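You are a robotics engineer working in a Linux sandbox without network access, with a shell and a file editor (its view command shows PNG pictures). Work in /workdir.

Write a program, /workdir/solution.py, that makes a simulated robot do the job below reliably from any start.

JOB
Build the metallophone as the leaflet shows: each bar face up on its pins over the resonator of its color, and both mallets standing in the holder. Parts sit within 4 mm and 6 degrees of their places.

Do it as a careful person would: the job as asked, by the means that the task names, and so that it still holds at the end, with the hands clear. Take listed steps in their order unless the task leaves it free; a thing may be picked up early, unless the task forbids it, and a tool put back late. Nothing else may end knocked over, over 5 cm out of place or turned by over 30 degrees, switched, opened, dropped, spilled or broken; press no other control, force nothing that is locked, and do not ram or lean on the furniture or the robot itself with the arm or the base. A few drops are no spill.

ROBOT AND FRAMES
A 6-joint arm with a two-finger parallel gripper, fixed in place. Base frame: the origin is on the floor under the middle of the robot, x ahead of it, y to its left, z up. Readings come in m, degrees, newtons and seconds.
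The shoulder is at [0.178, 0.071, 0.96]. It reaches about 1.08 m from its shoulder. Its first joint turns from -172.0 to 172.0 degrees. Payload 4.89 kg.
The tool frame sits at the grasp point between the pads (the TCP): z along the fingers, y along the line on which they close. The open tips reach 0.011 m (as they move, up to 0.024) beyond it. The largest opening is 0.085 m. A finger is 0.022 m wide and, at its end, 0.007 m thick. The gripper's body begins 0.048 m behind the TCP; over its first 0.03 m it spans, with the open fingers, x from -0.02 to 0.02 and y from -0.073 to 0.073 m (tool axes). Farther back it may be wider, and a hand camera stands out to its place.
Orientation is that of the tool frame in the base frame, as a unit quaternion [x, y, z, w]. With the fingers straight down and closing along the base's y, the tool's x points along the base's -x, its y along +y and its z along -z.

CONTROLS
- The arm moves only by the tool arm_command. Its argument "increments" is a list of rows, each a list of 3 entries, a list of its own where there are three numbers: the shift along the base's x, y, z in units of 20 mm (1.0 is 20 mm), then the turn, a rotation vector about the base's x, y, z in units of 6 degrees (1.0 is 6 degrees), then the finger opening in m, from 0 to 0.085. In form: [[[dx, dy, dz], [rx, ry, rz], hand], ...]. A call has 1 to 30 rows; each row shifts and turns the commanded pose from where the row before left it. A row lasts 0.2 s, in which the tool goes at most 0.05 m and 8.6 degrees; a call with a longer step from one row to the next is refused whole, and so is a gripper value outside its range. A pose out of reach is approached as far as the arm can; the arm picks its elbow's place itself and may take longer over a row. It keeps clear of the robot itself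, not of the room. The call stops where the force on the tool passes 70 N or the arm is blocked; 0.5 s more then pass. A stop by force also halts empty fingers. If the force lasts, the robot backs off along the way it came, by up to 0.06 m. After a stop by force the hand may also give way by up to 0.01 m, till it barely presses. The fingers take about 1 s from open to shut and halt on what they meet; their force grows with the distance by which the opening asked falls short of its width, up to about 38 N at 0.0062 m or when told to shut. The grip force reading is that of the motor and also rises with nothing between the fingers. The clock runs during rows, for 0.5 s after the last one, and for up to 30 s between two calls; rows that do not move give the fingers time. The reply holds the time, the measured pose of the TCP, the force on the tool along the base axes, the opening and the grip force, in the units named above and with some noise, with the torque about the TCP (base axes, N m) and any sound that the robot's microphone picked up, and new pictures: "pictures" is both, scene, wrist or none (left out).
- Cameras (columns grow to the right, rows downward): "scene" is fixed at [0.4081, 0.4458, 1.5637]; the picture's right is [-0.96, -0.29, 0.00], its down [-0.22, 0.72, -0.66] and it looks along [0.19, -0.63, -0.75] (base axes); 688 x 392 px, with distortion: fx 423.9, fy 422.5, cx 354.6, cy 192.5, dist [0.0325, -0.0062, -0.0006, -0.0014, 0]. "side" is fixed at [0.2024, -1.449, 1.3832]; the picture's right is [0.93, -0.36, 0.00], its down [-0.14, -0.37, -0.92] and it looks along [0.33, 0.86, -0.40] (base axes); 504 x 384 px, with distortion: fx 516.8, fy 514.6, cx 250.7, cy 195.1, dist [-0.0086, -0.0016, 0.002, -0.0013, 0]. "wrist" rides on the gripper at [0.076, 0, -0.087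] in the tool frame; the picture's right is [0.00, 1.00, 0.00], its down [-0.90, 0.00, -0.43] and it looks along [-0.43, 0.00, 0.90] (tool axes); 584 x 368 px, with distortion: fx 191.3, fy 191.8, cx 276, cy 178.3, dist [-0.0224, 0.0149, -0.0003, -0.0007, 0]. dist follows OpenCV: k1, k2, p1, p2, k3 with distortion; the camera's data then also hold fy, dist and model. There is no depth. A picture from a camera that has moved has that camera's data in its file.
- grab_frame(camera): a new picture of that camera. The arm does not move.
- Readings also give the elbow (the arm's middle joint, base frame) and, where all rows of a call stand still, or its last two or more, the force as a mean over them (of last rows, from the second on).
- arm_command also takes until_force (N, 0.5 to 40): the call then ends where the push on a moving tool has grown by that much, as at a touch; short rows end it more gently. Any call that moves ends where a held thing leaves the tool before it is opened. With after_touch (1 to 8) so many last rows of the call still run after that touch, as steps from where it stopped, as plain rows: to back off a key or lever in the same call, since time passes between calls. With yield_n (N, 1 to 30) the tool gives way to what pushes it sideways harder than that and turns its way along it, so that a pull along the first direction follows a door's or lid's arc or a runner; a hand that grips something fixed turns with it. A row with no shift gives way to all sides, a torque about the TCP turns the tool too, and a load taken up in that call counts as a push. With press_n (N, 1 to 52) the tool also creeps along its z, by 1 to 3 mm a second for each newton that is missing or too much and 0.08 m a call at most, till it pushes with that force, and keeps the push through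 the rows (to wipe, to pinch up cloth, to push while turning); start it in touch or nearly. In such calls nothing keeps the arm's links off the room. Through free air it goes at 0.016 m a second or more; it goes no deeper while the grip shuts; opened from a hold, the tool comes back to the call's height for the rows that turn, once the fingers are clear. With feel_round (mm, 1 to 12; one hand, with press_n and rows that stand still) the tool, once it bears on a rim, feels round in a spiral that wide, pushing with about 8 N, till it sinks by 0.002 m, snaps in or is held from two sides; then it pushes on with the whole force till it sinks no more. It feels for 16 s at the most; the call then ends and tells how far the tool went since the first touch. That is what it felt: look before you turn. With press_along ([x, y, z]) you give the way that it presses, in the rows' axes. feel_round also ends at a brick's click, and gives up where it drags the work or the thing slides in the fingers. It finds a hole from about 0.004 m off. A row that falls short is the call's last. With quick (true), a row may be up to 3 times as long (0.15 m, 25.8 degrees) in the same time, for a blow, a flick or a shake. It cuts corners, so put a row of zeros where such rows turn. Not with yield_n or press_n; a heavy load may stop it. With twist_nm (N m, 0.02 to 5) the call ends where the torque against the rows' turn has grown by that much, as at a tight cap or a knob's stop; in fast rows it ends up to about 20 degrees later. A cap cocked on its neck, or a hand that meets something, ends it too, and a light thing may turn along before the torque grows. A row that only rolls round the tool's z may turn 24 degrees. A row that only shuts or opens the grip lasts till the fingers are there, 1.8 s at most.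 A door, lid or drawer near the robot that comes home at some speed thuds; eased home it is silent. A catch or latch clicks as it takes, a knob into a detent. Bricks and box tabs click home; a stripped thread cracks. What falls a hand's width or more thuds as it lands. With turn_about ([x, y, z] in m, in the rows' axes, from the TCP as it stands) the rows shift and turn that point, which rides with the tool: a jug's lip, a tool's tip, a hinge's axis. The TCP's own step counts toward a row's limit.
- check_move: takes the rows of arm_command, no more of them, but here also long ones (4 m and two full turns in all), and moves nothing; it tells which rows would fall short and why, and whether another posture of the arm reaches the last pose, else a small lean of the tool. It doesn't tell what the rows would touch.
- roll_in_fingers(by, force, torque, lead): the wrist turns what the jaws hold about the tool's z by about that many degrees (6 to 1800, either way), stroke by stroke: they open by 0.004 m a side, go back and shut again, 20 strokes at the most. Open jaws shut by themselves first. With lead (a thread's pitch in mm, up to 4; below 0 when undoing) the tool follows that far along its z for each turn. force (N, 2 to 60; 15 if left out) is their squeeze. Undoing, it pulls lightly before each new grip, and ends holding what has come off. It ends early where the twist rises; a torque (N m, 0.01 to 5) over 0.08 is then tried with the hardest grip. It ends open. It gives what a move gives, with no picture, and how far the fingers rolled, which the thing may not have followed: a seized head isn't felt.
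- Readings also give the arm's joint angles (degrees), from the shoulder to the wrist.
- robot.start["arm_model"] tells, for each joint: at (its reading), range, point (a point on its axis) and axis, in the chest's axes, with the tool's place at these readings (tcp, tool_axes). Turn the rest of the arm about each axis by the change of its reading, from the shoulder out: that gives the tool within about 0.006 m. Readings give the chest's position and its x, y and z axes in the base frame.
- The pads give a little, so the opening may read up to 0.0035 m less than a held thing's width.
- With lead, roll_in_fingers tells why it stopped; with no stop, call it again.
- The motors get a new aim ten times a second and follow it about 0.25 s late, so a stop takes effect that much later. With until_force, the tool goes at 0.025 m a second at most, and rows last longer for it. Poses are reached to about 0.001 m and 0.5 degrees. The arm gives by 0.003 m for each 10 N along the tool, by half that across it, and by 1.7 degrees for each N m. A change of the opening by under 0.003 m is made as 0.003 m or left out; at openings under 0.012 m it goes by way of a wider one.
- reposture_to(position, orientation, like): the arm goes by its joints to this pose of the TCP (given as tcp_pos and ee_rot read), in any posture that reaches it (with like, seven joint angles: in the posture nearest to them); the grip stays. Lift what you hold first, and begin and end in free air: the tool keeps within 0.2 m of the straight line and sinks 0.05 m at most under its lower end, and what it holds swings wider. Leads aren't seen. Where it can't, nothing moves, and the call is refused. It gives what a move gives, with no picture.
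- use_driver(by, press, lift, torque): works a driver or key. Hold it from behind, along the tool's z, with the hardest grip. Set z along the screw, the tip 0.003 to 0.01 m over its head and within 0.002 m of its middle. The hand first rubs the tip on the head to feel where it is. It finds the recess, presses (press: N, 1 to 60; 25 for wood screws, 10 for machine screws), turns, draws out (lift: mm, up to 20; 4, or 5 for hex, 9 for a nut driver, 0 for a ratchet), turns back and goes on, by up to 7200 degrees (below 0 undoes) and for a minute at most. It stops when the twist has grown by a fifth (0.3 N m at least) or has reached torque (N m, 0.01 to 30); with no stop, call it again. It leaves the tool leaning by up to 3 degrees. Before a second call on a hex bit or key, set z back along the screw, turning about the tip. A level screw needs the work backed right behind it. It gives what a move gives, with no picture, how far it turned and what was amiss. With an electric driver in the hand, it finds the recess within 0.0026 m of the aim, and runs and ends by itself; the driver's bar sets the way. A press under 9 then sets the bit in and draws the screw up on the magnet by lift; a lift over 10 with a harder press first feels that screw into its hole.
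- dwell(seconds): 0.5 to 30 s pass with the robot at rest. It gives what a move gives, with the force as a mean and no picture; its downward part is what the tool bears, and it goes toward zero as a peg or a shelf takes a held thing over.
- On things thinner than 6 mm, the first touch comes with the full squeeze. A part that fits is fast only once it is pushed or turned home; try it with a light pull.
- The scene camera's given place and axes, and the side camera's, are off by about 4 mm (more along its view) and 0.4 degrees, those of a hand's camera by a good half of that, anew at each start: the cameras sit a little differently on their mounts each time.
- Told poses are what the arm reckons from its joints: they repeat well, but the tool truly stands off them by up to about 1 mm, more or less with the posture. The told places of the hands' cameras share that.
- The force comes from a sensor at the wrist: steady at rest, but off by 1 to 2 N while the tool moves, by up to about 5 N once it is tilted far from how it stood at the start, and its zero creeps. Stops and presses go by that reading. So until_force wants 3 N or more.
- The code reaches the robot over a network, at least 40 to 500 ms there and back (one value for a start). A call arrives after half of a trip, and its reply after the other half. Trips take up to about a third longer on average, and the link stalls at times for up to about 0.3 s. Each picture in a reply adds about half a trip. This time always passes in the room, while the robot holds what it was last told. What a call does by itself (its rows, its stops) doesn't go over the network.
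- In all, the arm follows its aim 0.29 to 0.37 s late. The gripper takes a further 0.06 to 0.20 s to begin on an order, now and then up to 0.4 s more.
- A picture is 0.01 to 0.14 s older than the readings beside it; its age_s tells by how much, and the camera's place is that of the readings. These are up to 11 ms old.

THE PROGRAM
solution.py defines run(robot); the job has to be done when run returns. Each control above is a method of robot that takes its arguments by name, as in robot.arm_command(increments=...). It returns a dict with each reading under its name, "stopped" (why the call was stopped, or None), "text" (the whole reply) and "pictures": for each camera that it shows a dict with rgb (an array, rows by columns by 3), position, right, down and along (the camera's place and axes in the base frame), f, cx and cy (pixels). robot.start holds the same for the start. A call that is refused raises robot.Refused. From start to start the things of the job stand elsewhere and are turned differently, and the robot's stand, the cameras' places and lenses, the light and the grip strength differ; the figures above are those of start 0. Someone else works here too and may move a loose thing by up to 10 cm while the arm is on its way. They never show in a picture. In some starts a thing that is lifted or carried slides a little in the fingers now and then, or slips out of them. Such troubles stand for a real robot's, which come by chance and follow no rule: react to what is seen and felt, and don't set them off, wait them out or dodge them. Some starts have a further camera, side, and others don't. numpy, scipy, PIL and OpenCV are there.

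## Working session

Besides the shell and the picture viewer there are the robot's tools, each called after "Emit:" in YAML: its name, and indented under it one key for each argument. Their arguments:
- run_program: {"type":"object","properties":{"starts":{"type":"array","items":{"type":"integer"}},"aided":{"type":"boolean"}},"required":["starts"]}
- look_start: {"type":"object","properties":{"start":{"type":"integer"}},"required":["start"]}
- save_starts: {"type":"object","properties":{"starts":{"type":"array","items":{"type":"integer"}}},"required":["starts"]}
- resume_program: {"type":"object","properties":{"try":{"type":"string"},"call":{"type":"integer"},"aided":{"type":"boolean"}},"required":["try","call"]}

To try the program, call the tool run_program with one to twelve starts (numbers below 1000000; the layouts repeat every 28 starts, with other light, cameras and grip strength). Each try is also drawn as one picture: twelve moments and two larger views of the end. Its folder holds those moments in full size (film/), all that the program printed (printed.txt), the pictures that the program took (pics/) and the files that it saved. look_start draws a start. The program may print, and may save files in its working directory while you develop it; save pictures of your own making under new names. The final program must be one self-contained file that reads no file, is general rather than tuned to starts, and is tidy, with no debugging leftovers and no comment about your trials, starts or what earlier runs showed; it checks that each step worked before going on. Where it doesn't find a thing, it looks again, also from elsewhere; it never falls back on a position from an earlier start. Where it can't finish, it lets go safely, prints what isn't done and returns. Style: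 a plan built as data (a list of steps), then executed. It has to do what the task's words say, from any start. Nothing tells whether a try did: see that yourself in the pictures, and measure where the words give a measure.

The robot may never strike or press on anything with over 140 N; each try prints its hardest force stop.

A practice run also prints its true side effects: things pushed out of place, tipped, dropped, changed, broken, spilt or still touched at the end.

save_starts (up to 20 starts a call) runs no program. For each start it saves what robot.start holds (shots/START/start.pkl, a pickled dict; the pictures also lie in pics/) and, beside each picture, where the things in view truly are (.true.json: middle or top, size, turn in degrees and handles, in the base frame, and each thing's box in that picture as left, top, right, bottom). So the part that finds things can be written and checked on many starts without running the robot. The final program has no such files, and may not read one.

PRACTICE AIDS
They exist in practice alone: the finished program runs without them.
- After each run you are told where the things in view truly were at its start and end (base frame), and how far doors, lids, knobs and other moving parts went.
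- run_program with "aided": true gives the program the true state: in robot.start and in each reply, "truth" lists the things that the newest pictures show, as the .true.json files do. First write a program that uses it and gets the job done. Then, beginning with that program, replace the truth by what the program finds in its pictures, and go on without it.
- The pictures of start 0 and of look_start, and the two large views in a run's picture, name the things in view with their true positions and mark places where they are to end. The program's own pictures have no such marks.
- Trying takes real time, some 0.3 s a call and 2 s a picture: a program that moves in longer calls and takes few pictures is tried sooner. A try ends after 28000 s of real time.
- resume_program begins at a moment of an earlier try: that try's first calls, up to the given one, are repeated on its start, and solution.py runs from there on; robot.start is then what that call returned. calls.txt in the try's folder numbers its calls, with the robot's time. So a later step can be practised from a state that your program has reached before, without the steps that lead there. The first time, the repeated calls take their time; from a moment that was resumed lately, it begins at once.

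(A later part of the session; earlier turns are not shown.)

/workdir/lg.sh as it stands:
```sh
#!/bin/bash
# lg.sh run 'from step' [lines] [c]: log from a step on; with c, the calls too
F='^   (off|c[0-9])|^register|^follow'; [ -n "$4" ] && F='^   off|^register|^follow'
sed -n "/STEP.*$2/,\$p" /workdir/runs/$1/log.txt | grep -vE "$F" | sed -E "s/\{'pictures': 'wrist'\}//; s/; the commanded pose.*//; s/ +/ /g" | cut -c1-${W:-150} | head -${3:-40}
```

```bash
cd /workdir && ls && cat build.sh && wc -l src/*.py && W=130 ./lg.sh 028_start156 'far pin' 80 c
```

```text
__pycache__
base.py
build.sh
calib.py
debug.py
dev.py
ed.py
lg.sh
lib.py
oracle.py
pics
runs
shots
show.sh
sm.sh
solution.py
src
start0
up.py
v
#!/bin/bash
# build.sh [final] : concatenates src/*.py into solution.py; dev builds keep '#dbg' lines and append debug.py (+ $TAIL)
cd /workdir
if [ "$1" = final ]; then cat src/*.py | grep -v '#dbg$' > solution.py
else cat src/*.py debug.py $TAIL > solution.py; fi
python -m py_compile solution.py && wc -l solution.py
    78 src/a_head.py
   129 src/b_shapes.py
   101 src/b_things.py
    96 src/c_0hand.py
   178 src/c_parts.py
   234 src/d_vision.py
   239 src/e_find.py
    87 src/f_arm.py
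   203 src/g_bench.py
   220 src/h_plan.py
   339 src/i_job.py
  1904 total
STEP fit the far pin rail
 c1 t=567.7 n=1 p=[ 829.1 -193.9 915. ] f=[-1.0, 0.0, -0.6] w=85.3 g=0.1 
 c2 t=568.6 n=1 p=[ 828.9 -193.9 914.6] f=[-0.7, -0.1, -0.5] w=85.3 g=0.0 pic1
 c3 t=571.2 n=9 p=[ 792.2 -183.5 912.3] f=[-0.4, -1.3, 0.3] w=85.3 g=0.0 
 c4 t=572.1 n=1 p=[ 792.2 -183.5 912.4] f=[-0.2, -1.2, 0.1] w=85.3 g=0.1 pic2
 c5 t=574.9 n=10 p=[ 827.4 -171.7 914. ] f=[0.3, -0.8, -0.2] w=85.3 g=0.2 
 c6 t=575.8 n=1 p=[ 827.4 -171.9 914. ] f=[0.3, -0.4, -0.2] w=85.3 g=0.1 pic3
 c7 t=578.5 n=10 p=[ 790.9 -156.6 909.5] f=[-0.1, 0.1, -0.3] w=85.3 g=0.2 
 c8 t=579.4 n=1 p=[ 791.3 -156.4 909.5] f=[-0.1, -0.2, -0.2] w=85.3 g=0.0 pic4
verify far pin rail 0.18 2.6 [ 0.63 1.07 0.81 1.75 0.2 -0.33] False
find far pin rail 0.78 [-95.8 1.6 9.1] 87.3 0
carry far pin rail 8.79 1 0 True 0.005 [ 20.03 20.74 38.77 87.26 -87.26 55.59]
 c9 t=591.0 n=22 p=[ 715.5 -176.2 826.8] f=[-0.4, -0.9, 0.0] w=17.5 g=0.0 
 c10 t=592.0 n=1 p=[ 715.5 -176.2 826.9] f=[-0.5, -1.0, 0.1] w=17.5 g=0.0 pic5
measure far pin rail [0.8] [ 0.71 -0.24 0.02 -1.93 0.35 0.21]
 c11 t=595.3 n=13 p=[ 732.6 -173. 778.8] f=[-0.5, -1.0, 0.3] w=17.5 g=0.1 {'until_force': 5.0} 
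 c12 t=601.3 n=2 p=[ 732.5 -173. 778.9] f=[-0.6, -1.3, 0.3] w=0.0 g=11.5 
TROUBLE the fingers did not get hold of it 
 c13 t=603.0 n=2 p=[ 732.5 -173. 778.9] f=[-0.4, -1.2, 0.1] w=8.0 g=0.0 
 c14 t=604.2 n=2 p=[ 711.6 -173.8 823.6] f=[0.1, -1.2, -0.5] w=8.0 g=0.0 
 c15 t=607.3 n=12 p=[ 759.1 -162.4 915.1] f=[-1.3, -0.3, -0.6] w=85.3 g=0.1 
 c16 t=608.2 n=1 p=[ 759.6 -162.4 915.2] f=[-1.4, -0.2, -0.6] w=85.3 g=0.2 pic6
 c17 t=610.8 n=9 p=[ 723.2 -151. 912.9] f=[-0.6, -1.4, -0.2] w=85.3 g=0.0 
 c18 t=611.7 n=1 p=[ 723.1 -151.1 912.8] f=[-0.7, -1.5, -0.3] w=85.3 g=0.2 pic7
 c19 t=614.4 n=10 p=[ 758.3 -140.7 914.7] f=[-0.1, -0.3, 0.0] w=85.3 g=0.0 
 c20 t=615.4 n=1 p=[ 758.4 -140.7 914.7] f=[-0.1, 0.0, -0.1] w=85.3 g=0.0 pic8
 c21 t=618.1 n=10 p=[ 722. -126. 909.6] f=[-0.1, -0.3, 0.0] w=85.3 g=0.2 
 c22 t=619.0 n=1 p=[ 722. -125.9 909.8] f=[-0.3, -0.1, -0.1] w=85.3 g=0.0 pic9
verify far pin rail 0.27 4.2 [-0.73 -0.38 -0.34 1.16 -0.68 1.02] False
find far pin rail 0.89 [-94.7 4.4 9.2] 90.0 0
carry far pin rail 10.29 0 0 True 0.012 [ 20.03 20.74 38.77 87.26 87.26 -55.59]
 c23 t=633.6 n=30 p=[ 716.5 -158.9 883.6] f=[-0.7, -0.9, -0.4] w=17.5 g=0.1 
 c24 t=637.5 n=16 p=[ 713.3 -173.4 824.3] f=[-0.6, -1.4, -0.3] w=17.5 g=0.1 
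 c25 t=638.4 n=1 p=[ 713.2 -173.4 824.1] f=[-0.4, -1.3, -0.1] w=17.5 g=0.1 pic10
measure far pin rail [0.84 0.97] [ 0.64 -0.63 0.85 0. 0.06 -0. ]
 c26 t=641.9 n=13 p=[ 732.7 -171.8 778.1] f=[-0.7, -1.3, 0.0] w=17.5 g=0.1 {'until_force': 5.0} 
 c27 t=643.6 n=2 p=[ 732.6 -171.7 778.1] f=[-0.8, -1.2, 0.5] w=0.0 g=17.1 
TROUBLE the fingers did not get hold of it 
 c28 t=644.9 n=2 p=[ 732.6 -171.7 778.1] f=[-0.4, -1.4, 0.1] w=8.0 g=0.0 
 c29 t=646.0 n=2 p=[ 712. -173.8 823.1] f=[-0.2, -1.1, -0.4] w=8.0 g=0.0 
 c30 t=650.7 n=20 p=[ 759.5 -161.5 915.4] f=[-1.1, -0.6, -0.1] w=85.3 g=0.2 
 c31 t=651.6 n=1 p=[ 759.3 -161.6 915.4] f=[-1.4, -0.5, 0.1] w=85.3 g=0.0 pic11
 c32 t=654.2 n=9 p=[ 722.6 -150.9 912.1] f=[-0.1, -1.4, -0.3] w=85.3 g=0.0 
 c33 t=655.1 n=1 p=[ 722.6 -150.9 912.2] f=[-0.1, -1.6, -0.2] w=85.3 g=0.0 pic12
 c34 t=657.9 n=10 p=[ 757.2 -139.2 913.5] f=[-0.2, 0.0, -0.5] w=85.3 g=0.1 
 c35 t=658.8 n=1 p=[ 757.1 -139.5 914. ] f=[0.1, -0.5, -0.2] w=85.3 g=0.0 pic13
 c36 t=661.5 n=10 p=[ 722.4 -123.9 910.5] f=[0.2, -0.3, 0.3] w=85.3 g=0.1 
 c37 t=662.5 n=1 p=[ 722.3 -124.1 910.1] f=[0.0, -0.8, -0.1] w=85.3 g=0.0 pic14
verify far pin rail 0.27 3.2 [-0.53 -0.37 -0.54 0.53 -0.57 0.59] False
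find far pin rail 0.88 [-92.4 5.7 8.5] 90.0 0
carry far pin rail 9.16 0 0 True 0.005 [-20.03 20.74 38.77 87.26 -87.26 55.59]
 c38 t=674.8 n=22 p=[ 711.8 -132. 822.4] f=[-0.1, -0.7, -0.5] w=12.0 g=0.1 
 c39 t=675.7 n=1 p=[ 711.7 -131.9 822.3] f=[0.1, -0.6, -0.5] w=12.0 g=0.1 pic15
measure far pin rail [0.83 1. ] [ 0.38 0.03 -0.46 0. 0.04 -0. ]
 c40 t=679.0 n=12 p=[ 732.3 -130.4 777.9] f=[-0.6, -1.5, -0.2] w=12.0 g=0.0 {'until_force': 5.0} 
 c41 t=680.5 n=2 p=[ 732.2 -130.4 777.9] f=[-0.7, -1.3, 0.1] w=0.0 g=10.8 
TROUBLE the fingers did not get hold of it 
 c42 t=681.6 n=2 p=[ 732.2 -130.4 777.9] f=[-0.7, -1.3, -0.1] w=8.0 g=0.0 
 c43 t=682.8 n=2 p=[ 711.5 -132.3 823.3] f=[-0.9, -0.8, -0.7] w=8.0 g=0.0 
 c44 t=686.1 n=13 p=[ 763.3 -160.5 914. ] f=[-0.8, -0.5, -0.4] w=85.3 g=0.0 
 c45 t=687.0 n=1 p=[ 763.2 -160.3 914.3] f=[-1.0, -0.4, -0.5] w=85.3 g=0.1 pic16
 c46 t=689.6 n=9 p=[ 725.8 -149.4 912.7] f=[-0.3, -1.0, -0.1] w=85.3 g=0.0 
 c47 t=690.5 n=1 p=[ 726.3 -149.3 913.1] f=[-0.3, -1.2, -0.2] w=85.3 g=0.2 pic17
 c48 t=693.2 n=10 p=[ 762.4 -137.5 914.6] f=[0.4, -0.5, -0.4] w=85.3 g=0.1 
 c49 t=694.2 n=1 p=[ 762.2 -137.5 914.6] f=[0.4, -0.3, -0.3] w=85.3 g=0.0 pic18
 c50 t=696.9 n=10 p=[ 726.2 -121.9 910.4] f=[0.1, -0.4, -0.3] w=85.3 g=0.0 
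 c51 t=697.8 n=1 p=[ 726.2 -122. 910.1] f=[-0.1, -0.5, -0.2] w=85.3 g=0.1 pic19
verify far pin rail 0.26 2.7 [-0.29 -0.6 -0.43 1.28 -0.28 0.61] False
find far pin rail 0.89 [-90.9 7.2 8.8] 90.0 0
carry far pin rail 10.34 1 1 True 0.012 [ 20.03 -20.74 38.77 -87.26 87.26 55.59]
 c52 t=712.9 n=30 p=[ 717.5 -128.5 882.6] f=[-0.1, -1.1, -0.1] w=12.5 g=0.1 
 c53 t=716.8 n=16 p=[ 713.8 -131. 824.1] f=[-0.6, -1.1, -0.2] w=12.0 g=0.2 
 c54 t=717.7 n=1 p=[ 713.8 -130.9 824.1] f=[-0.6, -1.0, -0.3] w=12.0 g=0.1 pic20
measure far pin rail [0.85 0.99] [ 0.41 -0.55 0.77 0. 0.02 -0. ]
 c55 t=721.1 n=13 p=[ 733. -129.4 777.7] f=[-0.4, -1.2, -0.2] w=12.5 g=0.1 {'until_force': 5.0} 
 c56 t=722.7 n=2 p=[ 732.9 -129.5 777.7] f=[-0.5, -1.5, -0.1] w=0.0 g=15.9 
TROUBLE the fingers did not get hold of it 
 c57 t=724.0 n=2 p=[ 732.9 -129.5 777.7] f=[-0.3, -1.4, -0.1] w=8.0 g=0.1 
 c58 t=725.1 n=2 p=[ 711.9 -130.9 822.4] f=[-0.5, -1.4, -0.4] w=8.0 g=0.0 
 c59 t=729.9 n=20 p=[ 765. -158.4 915.3] f=[-1.1, -0.5, -0.4] w=85.3 g=0.1 
```

```bash
cd /workdir && cat src/a_head.py src/b_shapes.py src/b_things.py src/c_0hand.py src/c_parts.py
```

```text
"""Build the metallophone: resonators, pin rails, tone bars and mallets, in the leaflet's order.

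Every part has a small 3D model. Parts are found by searching the pictures for their outlines and
colours, and measured by fitting the model's edges to the hand camera's pictures. Grasps are chosen
with a model of the arm and the hand, so that they reach and stay clear at both ends of a carry.
Lengths are in metres and angles in degrees unless a name says otherwise.
"""
from collections import namedtuple
from functools import cached_property, lru_cache, partial
from itertools import permutations, product

import cv2
import numpy as np
from numpy.linalg import inv as inverse
from scipy.spatial.transform import Rotation

MM = 0.001
X, Y, Z = np.eye(3)


# ---------------------------------------------------------------- poses

def unit(v):
    return v / np.maximum(np.linalg.norm(v, axis=-1, keepdims=True), 1e-12)


def turn(axis, degrees):
    return Rotation.from_rotvec(np.radians(degrees)[..., None] * axis).as_matrix()


def rotvec(rotation):
    return Rotation.from_matrix(rotation).as_rotvec(degrees=True)


def pose(position=(0, 0, 0), rotation=np.eye(3)):
    """A 4 x 4 pose, or a stack of them."""
    position, rotation = np.asarray(position, float), np.asarray(rotation, float)
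    out = np.zeros(np.broadcast_shapes(position.shape[:-1], rotation.shape[:-2]) + (4, 4))
    out[..., :3, :3], out[..., :3, 3], out[..., 3, 3] = rotation, position, 1
    return out


def apply(T, points):
    return np.asarray(points, float) @ np.swapaxes(T[..., :3, :3], -1, -2) + T[..., None, :3, 3]


def shifted(T, by):
    return pose(T[..., :3, 3] + by, T[..., :3, :3])


def nudge(step):
    """The pose of a small step: a shift in metres, then a rotation vector in radians."""
    return pose(step[..., :3], Rotation.from_rotvec(step[..., 3:]).as_matrix())


def step_of(T):
    return np.r_[T[:3, 3], Rotation.from_matrix(T[:3, :3]).as_rotvec()]


def axes_from(z, x):
    """The rotation with this z axis and with its x axis as near to x as can be."""
    z = unit(np.asarray(z, float))
    y = unit(np.cross(z, x))
    return np.stack(np.broadcast_arrays(np.cross(y, z), y, z), -1)


def sin(degrees):
    return np.sin(np.radians(degrees))


def cos(degrees):
    return np.cos(np.radians(degrees))


def angle(a, b):
    return np.degrees(np.arccos(np.clip(np.sum(unit(a) * unit(b), -1), -1, 1)))


# ---------------------------------------------------------------- models of the things

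Outline = namedtuple('Outline', 'places tangents outs tones weights')


class Shape:
    """Solids (boxes, and rods along z), with the edges and colours that a picture shows of them.

    It is built in millimetres. An edge has a tone: -1 where the feature is darker than what
    surrounds it, +1 where it is lighter, 0 for either.
    """

    def __init__(self):
        self.boxes, self.rods, self.colours = np.zeros((0, 6)), np.zeros((0, 5)), {}
        self.edges, self.flanks = np.zeros((0, 14)), np.zeros((0, 9))

    def _edge(self, places, tangents, outs, faces, tone, weight):
        columns = np.broadcast_arrays(places * MM, tangents, outs, faces)
        self.edges = np.r_[self.edges, np.hstack(columns + (np.tile([tone, weight], (len(places), 1)),))]

    def _flank(self, middle, axis, radius, tone, weight=1.0):
        self.flanks = np.r_[self.flanks, [[*np.multiply(middle, MM), *axis, side * radius * MM, tone, weight] for side in (-1, 1)]]

    def line(self, a, b, faces=(Z, Z), weight=1.0):
        a, b = np.array(a, float), np.array(b, float)
        count = max(2, round(np.linalg.norm(b - a) / 4))
        self._edge(a + np.outer((np.arange(count) + 0.5) / count, b - a), unit(b - a), *faces, 0, weight)

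    def circle(self, centre, radius, face=Z, tone=0):
        count = 12 if radius < 7 else 28
        outs = turn(Z, 360 * (np.arange(count) + 0.5) / count) @ X
        self._edge(centre + radius * outs, np.cross(Z, outs), outs, face, tone, 1)

    def box(self, xs, ys, zs, weight=1.0):
        low, high = np.array([sorted(xs), sorted(ys), sorted(zs)], float).T
        self.boxes = np.r_[self.boxes, [np.r_[low + high, high - low] * MM / 2]]
        for corner, axis in product(product((0, 1), repeat=3), range(3)):
            if weight and not corner[axis] and high[axis] - low[axis] > 4:
                a, faces = np.where(corner, high, low), np.delete(np.diag(2.0 * np.array(corner) - 1), axis, 0)
                self.line(a, np.where(np.arange(3) == axis, high, a), faces, weight)

    def rod(self, x, y, zs, radius, tone=0):
        self.rods = np.r_[self.rods, [np.array([x, y, np.mean(zs), radius, np.ptp(zs) / 2]) * MM]]
        count = max(3, round(np.ptp(zs) / 3))
        for z in min(zs) + np.ptp(zs) * (np.arange(count) + 0.5) / count:
            self._flank((x, y, z), Z, radius, tone)

    def ball(self, z, radius):
        self.rods = np.r_[self.rods, [np.array([0, 0, z, 0.9 * radius, 0.8 * radius]) * MM]]
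        for axis in product((-1, 0, 1), (-1, 0, 1), (0.2, 1.2)):
            self._flank((0, 0, z), unit(np.array(axis)), radius, -1, 2.5)

    def paint(self, colour, xs, ys, zs, face=0 * Z, unseen=1.0):
        """Note spots of this colour; with a face, they show only from that side, and count as unseen from the other."""
        self.colours[colour] = np.array(list(product(xs, ys, zs))) * MM, face, unseen

    def outline(self, eye, stride=1):
        """The edge points for an eye at this place, or for each of several; those turned away weigh nothing."""
        eye, edges, flanks = eye[..., None, :], self.edges[::stride], self.flanks[::stride]
        sight = eye - edges[:, :3]
        facing = np.maximum(np.sum(sight * edges[:, 6:9], -1), np.sum(sight * edges[:, 9:12], -1)) > 0
        fixed = [np.broadcast_to(edges[:, k:k + 3], sight.shape) for k in (0, 3, 6)]
        axes, radii = flanks[:, 3:6], flanks[:, 6:7]
        across = np.cross(axes, eye - flanks[:, :3])
        share = np.minimum(np.abs(radii) / np.maximum(np.linalg.norm(across, axis=-1, keepdims=True), 1e-9), 0.999)
        outs = share * np.cross(unit(across), axes) + np.sign(radii) * np.sqrt(1 - share ** 2) * unit(across)
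        rounded = [flanks[:, :3] + np.abs(radii) * outs, np.broadcast_to(axes, outs.shape), outs]
        return Outline(*(np.concatenate(pair, -2) for pair in zip(fixed, rounded)), np.r_[edges[:, 12], flanks[:, 7]],
                       np.concatenate([facing * edges[:, 13], np.broadcast_to(flanks[:, 8], outs.shape[:-1])], -1))

    def hides(self, eye, points, skin):
        """Which points lie behind the solids, taken as thinner by skin, for an eye at this place."""
        rays = points - eye
        rays[np.abs(rays) < 1e-9] = 1e-9
        hidden = np.zeros(len(points), bool)
        for box in self.boxes:
            a, b = (box[:3] - box[3:] + skin - eye) / rays, (box[:3] + box[3:] - skin - eye) / rays
            enter, leave = np.minimum(a, b).max(1), np.maximum(a, b).min(1)
            hidden |= (enter < leave) & (enter < 1) & (leave > 0)
        flat = np.sum(rays[:, :2] ** 2, 1)
        for x, y, z, radius, half in self.rods:
            offset = eye[:2] - (x, y)
            middle = -(rays[:, :2] @ offset) / flat
            square = middle ** 2 - (offset @ offset - (radius - skin) ** 2) / flat
            span = np.sqrt(np.maximum(square, 0))
            a, b = (z - half + skin - eye[2]) / rays[:, 2], (z + half - skin - eye[2]) / rays[:, 2]
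            enter, leave = np.maximum(middle - span, np.minimum(a, b)), np.minimum(middle + span, np.maximum(a, b))
            hidden |= (square > 0) & (enter < leave) & (enter < 1) & (leave > 0)
        return hidden

    def distance(self, points):
        """How far the points are from the solids; below zero inside them."""
        overs = [np.abs(points - box[:3]) - box[3:] for box in self.boxes]
        for x, y, z, radius, half in self.rods:
            overs.append(np.stack([np.hypot(points[..., 0] - x, points[..., 1] - y) - radius,
                                   np.abs(points[..., 2] - z) - half], -1))
        return np.min([np.linalg.norm(np.maximum(over, 0), axis=-1) + np.minimum(over.max(-1), 0)
                       for over in overs], 0)

    @cached_property
    def bounds(self):
        """The middle and the half sizes of the box around all solids."""
        middles = np.r_[self.boxes[:, :3], self.rods[:, :3]]
        halves = np.r_[self.boxes[:, 3:], self.rods[:, [3, 3, 4]]]
        low, high = (middles - halves).min(0), (middles + halves).max(0)
        return (low + high) / 2, (high - low) / 2

    @cached_property
    def skin(self):
        """Points spread over the solids' surfaces."""
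        rings = turn(Z, np.arange(0, 360, 45)) @ X
        found = [self.edges[::3, :3]]
        for x, y, z, radius, half in self.rods:
            found += [(x, y, z + level) + radius * rings for level in np.linspace(-half, half, 2 + int(half / 0.008))]
        return np.concatenate(found)

    @cached_property
    def core(self):
        """Points spread through the solids."""
        middle, half = self.bounds
        points = middle + half * np.random.default_rng(0).uniform(-1, 1, (4000, 3))
        return points[self.distance(points) < -0.5 * MM][:60]

    def surface(self, random, count):
        """Random points on and in the solids."""
        points = self.bounds[0] + self.bounds[1] * random.uniform(-1, 1, (count, 3))
        return points[self.distance(points) < 0][:int(count * min(1, self.bounds[1].max() / 0.2) ** 3)]


class Body:
    """A shape at a pose, which is None until it has been found."""

    stances = [np.eye(3)]  # the ways it lies on a flat top, with its length along x
    repeats = np.zeros((0, 3))  # shifts that leave it looking much the same
    rolls = False  # whether it is round about its z axis
    letter = None  # what is printed on its face

    def __init__(self, name, shape, at=None):
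        self.name, self.shape, self.pose = name, shape, at

    @property
    def middle(self):
        return apply(self.pose, [self.shape.bounds[0]])[0]

    @property
    def room_axes(self):
        """The room's axes at the body's middle, as a pose in its own frame."""
        return pose(self.shape.bounds[0], self.pose[:3, :3].T)

    def distance(self, points, limit=0.03):
        """How far the points are from this body, up to the limit."""
        local, (middle, half) = apply(inverse(self.pose), points), self.shape.bounds
        near = np.all(np.abs(local - middle) < half + np.asarray(limit)[..., None], -1)
        found = np.full(near.shape, np.inf)
        if near.any():
            found[near] = self.shape.distance(local[near])
        return np.minimum(found, limit)

    def hides(self, eye, points, skin):
        back = inverse(self.pose)
        local, eye = apply(back, points), apply(back, [eye])[0]
        middle, half = self.shape.bounds
        near = np.linalg.norm(np.cross(unit(local - eye), middle - eye), axis=1) < np.linalg.norm(half)
        hidden = np.zeros(len(points), bool)
        if near.any():
            hidden[near] = self.shape.hides(eye, local[near], skin)
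        return hidden


# The kit, in millimetres. The frame's origin is on the mat under the middle of its row of holes,
# and its y axis points to its wide end.
NOTES = [('red', 'low C', 0), ('orange', 'D', 2), ('yellow', 'E', 4), ('green', 'F', 5),
         ('blue', 'G', 7), ('purple', 'A', 9), ('pink', 'B', 11), ('white', 'high C', 12)]
HOLE_ROW = 140 - 40.0 * np.arange(8)
FRAME_TOP, HOLDER_TOP, HOLDER_FLOOR, MAT_THICKNESS = 76, 54, 8, 9
PEG_Y, PEG_HEIGHT, RAIL_SLANT = 171, 12, 0.0588
COLLAR, FOOT, RAIL_TOP, FELT_TOP, PIN_TOP, BAR_THICKNESS = 12, 3.5, 14, 17, 33, 8
MALLET_X, MALLET_Y = 24, -200


def rail_x(y):
    """How far the rails run from the frame's middle line."""
    return 46.25 + RAIL_SLANT * y


class Frame(Body):
    stances, repeats = [turn(Z, 90)], np.outer((-0.04, 0.04), Y)

    def __init__(self):
        shape = Shape()
        shape.box((-26, 26), (-161, 161), (FRAME_TOP - 10, FRAME_TOP), 0.5)
        shape.box((-76, 76), (161, 181), (0, FRAME_TOP), 0.5)
        shape.box((-55.5, 55.5), (-161, -181), (0, FRAME_TOP), 0.5)
        shape.box((-42, 42), (-181, -218), (0, HOLDER_TOP), 0.5)
        for side in (-1, 1):
            shape.box((side * 34, side * 44), (-161, 161), (6, 16), 0)
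            shape.circle((side * MALLET_X, MALLET_Y, HOLDER_TOP), 4.4, tone=-1)
            for y in (PEG_Y, -PEG_Y):
                shape.rod(side * rail_x(y), y, (FRAME_TOP, FRAME_TOP + PEG_HEIGHT - 1), 3, 1)
        for y in HOLE_ROW:
            shape.circle((0, y, FRAME_TOP), 13.6)
        shape.paint('walnut', (-20, 20), np.linspace(-200, 170, 12), [FRAME_TOP - 7])
        super().__init__('frame', shape)


class Mat(Body):
    """The kit's mat along x, with the battens for the bars and the cradles for the mallets."""

    def __init__(self):
        shape = Shape()
        shape.box((-439.5, 439.5), (-168, 168), (-MAT_THICKNESS, 0))
        for x in (-391.5, -268, 268, 391.5):
            shape.box((x - 4, x + 4), (64 if x < 0 else -158, 160), (0, 7), 0)
        for x, y in product((-372, -260), (-96, -144)):
            shape.box((x - 4, x + 4), (y - 12, y + 12), (0, 11), 0)
        shape.paint('grey', np.linspace(-425, 425, 7), (-155, 155), [0])
        super().__init__('mat', shape)


class Leaflet(Body):
    stances = [turn(X, 60)]

    def __init__(self):
        shape = Shape()
        shape.box((-210, 210), (0, 297), (-3, 0))
        shape.box((-209, 209), (1, 296), (-60, -1), 0)
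        shape.paint('white', np.linspace(-203, 203, 5), (6, 100, 200, 291), [0])
        super().__init__('leaflet', shape)


# ---------------------------------------------------------------- model of the robot

OPEN = 0.085
HAND_CAMERA = pose((0.0756, 0, -0.0866), axes_from((-0.431, 0, 0.9024), Y))
SHOULDER = np.array([0.06, 0, 0.96])
SIDE_STEP, WRIST_LINK, TOOL_LINK, LONGEST_SPAN = 0.134, 0.1, 0.242, 0.797

Posture = namedtuple('Posture', 'wrist across out forearm span roll lean')


def fingertip(opening):
    """How far the fingertips reach beyond the TCP at this opening."""
    return np.sqrt(0.0575 ** 2 - (opening / 2 - 0.0057) ** 2) - 0.033


def hand_links(opening):
    """One finger's links as (y, z) of both ends, half their thickness, and half their width along x."""
    pad, tip = opening / 2, fingertip(opening)
    knuckle, heel = (pad + 0.0075, tip - 0.0445), (pad + 0.0255, tip - 0.051)
    crank = (0.055 + 0.007 * opening / OPEN, -0.0635 - 0.0235 * opening / OPEN)
    return [((pad + 0.0037, tip - 0.0037), (pad + 0.0037, tip - 0.036), 0.0037, 0.011),
            ((pad + 0.008, tip - 0.041), heel, 0.007, 0.0135),
            (knuckle, (0.0132, -0.0775), 0.007, 0.0195),
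            (heel, crank, 0.007, 0.0135),
            (crank, (0.0306, -0.0835), 0.007, 0.0135)]


def hand_blocks(opening):
    """Corners of the blocks that make up the hand, in the tool's frame."""
    blocks = [np.array(list(product((-0.02, 0.02), (-0.03, 0.03), (-0.053, -0.08)))),
              np.array(list(product((-0.032, 0.032), (-0.042, 0.042), (-0.074, -0.09))))]
    for (a, b, thick, wide), side in product(hand_links(opening), (-1, 1)):
        along = unit(np.subtract(b, a)) * thick
        across = np.array([along[1], -along[0]])
        ends = [end + sign * across for end in (a - along, b + along) for sign in (-1, 1)]
        blocks.append(np.array([(x, side * y, z) for y, z in ends for x in (-wide, wide)]))
    return blocks


@lru_cache(maxsize=64)
def hand_balls(opening):
    """The hand as balls (x, y, z, radius) in the tool's frame, the bulky parts with room to spare."""
    balls = [(0, 0, -0.1, 0.046), (0, 0, -0.135, 0.052), (0, 0, -0.18, 0.055), (0, 0, -TOOL_LINK, 0.065),
             (0.081, 0, -0.098, 0.027), (0.055, 0, -0.125, 0.025), (-0.05, 0, -0.125, 0.027)]
    links = hand_links(opening)
    for side in (-1, 1):
        balls += [(x, side * (opening / 2 + y), fingertip(opening), 0) for x in (-0.011, 0, 0.011) for y in (0, 0.007)]
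        for index, (a, b, thick, wide) in enumerate(links):
            spare = 2 * MM if index else 0
            balls += [(x, side * y, z, thick + spare) for y, z in np.linspace(a, b, (5, 2, 3, 3, 2)[index])
                      for x in np.linspace(thick - wide, wide - thick, 2 if index else 3)]
    return np.array(balls)


def posture(tools):
    """Where the arm's wrist stands for these tool poses, how far the arm is stretched and its last joints turned."""
    x, z = tools[..., :3, 0], tools[..., :3, 2]
    wrist = tools[..., :3, 3] - TOOL_LINK * z
    ahead, left, _ = np.moveaxis(wrist - SHOULDER, -1, 0)
    heading = np.arctan2(left, ahead) - np.arcsin(SIDE_STEP / np.maximum(np.hypot(ahead, left), SIDE_STEP))
    across = np.stack([-np.sin(heading), np.cos(heading), 0 * heading], -1)
    out = unit(np.cross(z, across))
    forearm = wrist - WRIST_LINK * out - SIDE_STEP * across
    roll = np.degrees(np.arctan2(np.sum(np.cross(x, out) * z, -1), -np.sum(x * out, -1)))
    return Posture(wrist, across, out, forearm, np.linalg.norm(forearm - SHOULDER, axis=-1), roll, np.abs(angle(z, across) - 90))


def strain(tools):
    """How awkward these tool poses are for the arm; infinite where it cannot take them."""
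    arm, tilt = posture(tools), angle(tools[..., :3, 2], -Z)
    able = (arm.span < LONGEST_SPAN) & (arm.span > 0.2) & (np.abs(arm.roll) < 168) & (arm.lean < 62) & (tilt < 93)
    return np.where(able, (np.maximum(arm.span - 0.755, 0) / 0.035) ** 2 + 0.5 * (arm.roll / 170) ** 4 + (tilt / 45) ** 2, np.inf)


def robot_balls(tools, opening):
    """The middles and radii of balls that cover the hand and the wrist."""
    hand, arm = hand_balls(opening), posture(tools)
    joints = [arm.wrist - WRIST_LINK * arm.out, arm.forearm + SIDE_STEP / 2 * arm.across, arm.forearm]
    return np.concatenate([apply(tools, hand[:, :3]), np.stack(joints, -2)], -2), np.r_[hand[:, 3], 0.065, 0.065, 0.07]


def sweep(start, end, stride, degrees=7.5):
    """Tool poses on the straight way from start to end, with the last joint turning evenly inside its range."""
    rolls = posture(np.array([start, end])).roll
    count = int(max(np.linalg.norm(end[:3, 3] - start[:3, 3]) / stride, 1e-3) + 0.999)
    while True:
        share = np.linspace(0, 1, count + 1)[:, None]
        places, z = (start[:3, k] + share * (end[:3, k] - start[:3, k]) for k in (3, 2))
        out = posture(pose(places, axes_from(z, X + Y))).out
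        way = pose(places, axes_from(z, -out) @ turn(Z, np.interp(share[:, 0], (0, 1), rolls)))
        widest = np.linalg.norm(rotvec(way[1:, :3, :3] @ np.swapaxes(way[:-1, :3, :3], 1, 2)), axis=1).max()
        if widest <= degrees:
            return way[1:]
        count = int(count * widest / degrees) + 1


# ---------------------------------------------------------------- the parts and the ways to hold them

# tools: tool poses in the part's frame that hold it alike, given its symmetry. stops: how often the part
# has to be set down and taken anew, at the least, before it can go to its seat.
Grip = namedtuple('Grip', 'tools width cost stops')
AWKWARD = 2.0  # grips that cost this much are considered only where the others fail
DOWN = np.diag([-1.0, 1.0, -1.0])


def tilted(degrees):
    """The tool pointing down and leaning about its closing line; above zero its camera is the lower side."""
    return turn(Y, -degrees) @ DOWN


def grip(point, rotation, width, bite, turns, cost=0.0, stops=0):
    """A grip of this width whose fingertips reach by bite beyond a point of the part (all in mm)."""
    tool = pose(np.multiply(point, MM) - rotation[:, 2] * (fingertip(width * MM) - bite * MM), rotation)
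    return Grip(pose(rotation=turn(Z, np.arange(turns) * 360 / turns)) @ tool, width * MM, cost, stops)


class Part(Body):
    """A loose part. Its seat is its place in the frame's axes, and it starts to engage at entry above that.

    keys are the points that engage. It counts as placed once it has been let go over its seat, and as
    seated while the pictures show it there. lead is the likeliest pose that a search has turned up for it.
    """

    funnel = [(1.3, 99)]  # stages of engaging: how far off the keys may be, and how much deeper they then get (mm)
    touch = 10, 1.5 * MM  # the force and the length of step with which it feels for its seat
    longest_drop = 3 * MM  # how far above its seat it may be let go
    rests = [np.eye(3)]  # the ways to set it down on the mat
    leans = [np.eye(3)]  # how it may lean when it is let go there, to tip into its rest
    sway = 0  # by about how many degrees it leans in its seat
    faintest = 0.5  # the least support with which pictures confirm it in the seat where it was placed

    def __init__(self, name, shape, seat, entry, grips, keys):
        super().__init__(name, shape)
        self.seat, self.entry, self.keys = seat, entry * MM, np.array(keys) * MM
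        self.grips = [hold for hold in grips if self.admits(hold)]
        self.placed, self.seated, self.misses, self.lead = False, False, [], None

    def admits(self, hold):
        """Whether the open hand gets into this grip without touching the part."""
        balls = hand_balls(min(hold.width + 8 * MM, OPEN))
        return np.all(self.shape.distance(apply(hold.tools[0], balls[:, :3])) > balls[:, 3])

    def catches(self, gaps):
        """How plausible it is that the part should catch with its keys this far from their places."""
        misses, depths = np.hypot(gaps[:, 0], gaps[:, 1]) / MM, (self.entry - gaps[:, 2]) / MM
        free = sum(depth * (misses < off) for off, depth in self.funnel)
        return np.exp(-((depths - free) / 0.7) ** 2) + 0.15 * (depths > 1.5) * (depths < free) + 0.01


class Tube(Part):
    """A resonator along z, with its origin in the middle of its mouth."""

    funnel, faintest, rolls = [(2.6, FOOT), (0.9, 99)], 0.42, True

    def __init__(self, index):
        colour, _, semitone = NOTES[index]
        shape, length = Shape(), 81.9 / 2 ** (semitone / 12) - 3
        shape.rod(0, 0, (-COLLAR, 0), 16)
        shape.rod(0, 0, (FOOT - length, -COLLAR), 12.8)
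        shape.rod(0, 0, (-length, FOOT - length), 11)
        shape.circle((0, 0, 0), 16)
        shape.circle((0, 0, 0), 10, tone=-1)
        shape.circle((0, 0, -COLLAR), 16, -Z)
        shape.circle((0, 0, FOOT - length), 12.8, -Z)
        shape.paint(colour, (-8.5, 8.5), (-8.5, 8.5), (-1, -COLLAR, 6 - length))
        grips = [grip((0, 0, -COLLAR / 2), tilted(tilt), 32, 4 + abs(tilt) / 20, 24, 0.4 * (tilt < 0))
                 for tilt in range(-60, 76, 5)]
        grips += [grip((0, 0, z), tilted(side * tilt), 32, 4, 24, AWKWARD + abs(z + 6) / 10, int(tilt > 75))
                  for z in (-1, -6, -11, -16) for side in (-1, 1) for tilt in range(30, 141, 10) if z > -tilt / 4]
        grips += [grip((0, 0, z), tilted(side * tilt), 25.6, 4, 24, AWKWARD + 1, 1)  # below its collar, for one that has fallen
                  for z in np.arange(6 - length, -COLLAR - 12, 8) for side in (-1, 1) for tilt in range(60, 166, 15)]
        grips += [grip((0, 0, -length / 2), turn(X, side * 90) @ DOWN, length, 4, 24, 2 * AWKWARD, 1)
                  for side in (-1, 1)]  # by its ends, for one that lies against something
        super().__init__(f'{colour} resonator', shape, pose((0, HOLE_ROW[index] * MM, (FRAME_TOP + COLLAR) * MM)),
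                         length - COLLAR, grips, [(0, 0, -length)])
        self.longest_drop = min(self.entry - 10 * MM, 20 * MM)
        self.rests = [np.eye(3), turn(Y, 90 - np.degrees(np.arctan(3.2 / (length - COLLAR - FOOT))))]
        self.stances = self.rests + [turn(X, 180)]


class Rail(Part):
    """A pin rail along x, with its origin in the middle of its underside."""

    stances, repeats = [np.eye(3), turn(X, 90)], np.outer((-0.08, -0.04, 0.04, 0.08), X)
    PINS = HOLE_ROW * np.hypot(1, RAIL_SLANT)

    def __init__(self, side):
        shape = Shape()
        shape.box((-182, 182), (-8, 8), (0, RAIL_TOP))
        shape.box((-157.5, 157.5), (-5.5, 5.5), (RAIL_TOP, FELT_TOP), 0.5)
        for end in (-1, 1):
            shape.circle((end * 171.3, 0, RAIL_TOP), 3.4, tone=-1)
        for x in self.PINS:
            shape.rod(x, 0, (FELT_TOP, PIN_TOP - 0.5), 1.9, -1)
        shape.paint('maple', np.linspace(-178, 178, 8), (-7, 7), [3])
        shape.paint('black', self.PINS, [0], [26])
        grips = [grip((x, 0, 3 + 11 * sin(abs(tilt))), tilted(tilt), 16, 0, 2, abs(x) / 30)
                 for x in (0, -20, 20, -40, 40) for tilt in (0, -12, 12)]
        grips += [grip((x, side * (11 * cos(tilt) - 6), FELT_TOP + 11 * sin(tilt) + gap), turn(X, -side * tilt) @ turn(Z, yaw) @ DOWN,
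                       3.8, 0, 2, AWKWARD + gap / 3, 1)  # by a pin, for a rail that is hemmed in or lies on its side
                  for x in self.PINS[3:5] for side in (-1, 1) for yaw in (-90, 90) for tilt in (0, 45, 55, 65) for gap in (1.5, 4)]
        seat = pose((side * rail_x(0) * MM, 0, FRAME_TOP * MM), axes_from(Z, (side * RAIL_SLANT, 1, 0)))
        super().__init__(f'{"far" if side > 0 else "near"} pin rail', shape, seat, PEG_HEIGHT, grips,
                         [(-171.3, 0, 0), (171.3, 0, 0)])


class Bar(Part):
    """A tone bar along x, with its origin in the middle of its face and the top of its letter toward x.

    To turn it face up, the leaning hand takes it by one end, turns over, and stands it aslant on the other end.
    """

    OVER = pose((0, 0, -BAR_THICKNESS * MM), turn(X, 180))  # the other side up, in the same place
    stances = [np.eye(3), turn(X, 180), turn(X, 90), turn(X, -90)]
    rests, leans = stances[:2], [np.eye(3), turn(X, 55), *turn(Y, np.arange(30, 61, 10))]

    def __init__(self, index):
        colour, note, semitone = NOTES[index]
        shape, half = Shape(), 99.5 / 2 ** (semitone / 24)
        shape.box((-half, half), (-13, 13), (-BAR_THICKNESS, 0))
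        for end in (-1, 1):
            shape.circle((end * rail_x(HOLE_ROW[index]), 0, 0), 2.7, tone=-1)
            shape.circle((end * rail_x(HOLE_ROW[index]), 0, -BAR_THICKNESS), 2.7, -Z, tone=-1)
            shape.line((end * 22, -13, 0), (end * 22, 13, 0))
        shape.paint(colour, (-18, -14, 14, 18), (-8, 8), [0], Z, 0.45)
        shape.paint('metal', (-18, -6, 6, 18), (-8, 8), [-BAR_THICKNESS], -Z)

        def across(x, tilt, depth, cost, stops):
            return grip((x, 0, 11 * sin(abs(tilt)) - depth), tilted(tilt), 26, 0, 2, cost + abs(BAR_THICKNESS - depth) / 3, stops)

        grips = [across(x, tilt, depth, abs(x) / 12, 0) for x in (0, -12, 12) for tilt in (0, -12, 12) for depth in (8, 5.5)]
        grips += [across(share * (half - 22), tilt, 7, AWKWARD + abs(share), 1)  # for a bar that slopes or is partly covered
                  for share in (0, -0.5, 0.5, -1, 1) for tilt in (0, -25, 25, -40, 40, -55, 55)]
        grips += [grip((x, 0, -4), turn(X, roll) @ DOWN, 26, 13 * sin(abs(roll)) - 4 * cos(roll) + bite, 2,
                       AWKWARD + (5 - bite) / 2 + abs(x) / 20, 1)  # by its edges, for a bar that leans sideways
                  for x in (0, -20, 20) for roll in np.outer((-1, 1), range(15, 46, 5)).flat for bite in (2, 3.5, 5)]
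        grips += [grip((x, 13, -4), turn(X, -90) @ tilted(tilt), BAR_THICKNESS, 11, 2, AWKWARD + abs(x) / 30, 1)
                  for x in (0, -40, 40) for tilt in (0, -30, 30)]  # by its faces, for a bar that stands on its edge
        grips += [hold._replace(tools=self.OVER @ hold.tools, stops=1 + (hold.width > 0.02)) for hold in grips]
        turning = [across(np.sign(tilt) * (22 - half), tilt, 7, 0, 1) for tilt in (-65, -60, -55, -50, -45, 30, 35)]
        grips += [hold._replace(tools=self.OVER @ hold.tools) for hold in turning]
        seat = pose((0, HOLE_ROW[index] * MM, (FRAME_TOP + FELT_TOP + BAR_THICKNESS) * MM))
        super().__init__(f'{note} bar', shape, seat, PIN_TOP - FELT_TOP, grips,
                         [(end * rail_x(HOLE_ROW[index]), 0, -BAR_THICKNESS) for end in (-1, 1)])
        self.letter = note[-1]


class Mallet(Part):
    """A mallet along z, with its origin at the end of its handle."""

    funnel, touch, longest_drop = [(0.8, 99)], (4, 0.6 * MM), 25 * MM
    sway, faintest, rolls = 1.3, 0.42, True
    rests, stances = [turn(Y, 87.9)], [turn(Y, 90), turn(Y, 87.9)]

    def __init__(self, side):
        shape = Shape()
        shape.rod(0, 0, (0, 179), 3.5)
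        shape.ball(189, 10.5)
        shape.circle((0, 0, 0), 3.5, -Z)
        shape.paint('maple', [0], [0], np.linspace(4, 172, 12))
        shape.paint('black', (-4, 4), (-4, 4), (185, 193))

        def across(z, tilt, depth, cost, stops):
            return grip((0, 0, z), tilted(tilt), 7.2, (depth - 11 * abs(cos(tilt))) / abs(sin(tilt)), 24, cost, stops)

        grips = [across(z, tilt, depth, abs(z - 90) / 60 + cost, 0)
                 for z in (70, 90, 110) for tilt in range(50, 91, 5) for depth, cost in ((9, 0), (6, 0.7), (4, AWKWARD))]
        grips += [across(z, side * tilt, depth, AWKWARD + abs(z - 120) / 60 + (9 - depth) / 4, 1)  # for one that has fallen
                  for z in (20, 55, 90, 125, 160) for side in (-1, 1) for tilt in range(30, 151, 20) for depth in (9, 4)]
        super().__init__(f'{"far" if side > 0 else "near"} mallet', shape,
                         pose(np.array([side * MALLET_X, MALLET_Y, HOLDER_FLOOR]) * MM), HOLDER_TOP - HOLDER_FLOOR,
                         grips, [(0, 0, 0)])
```

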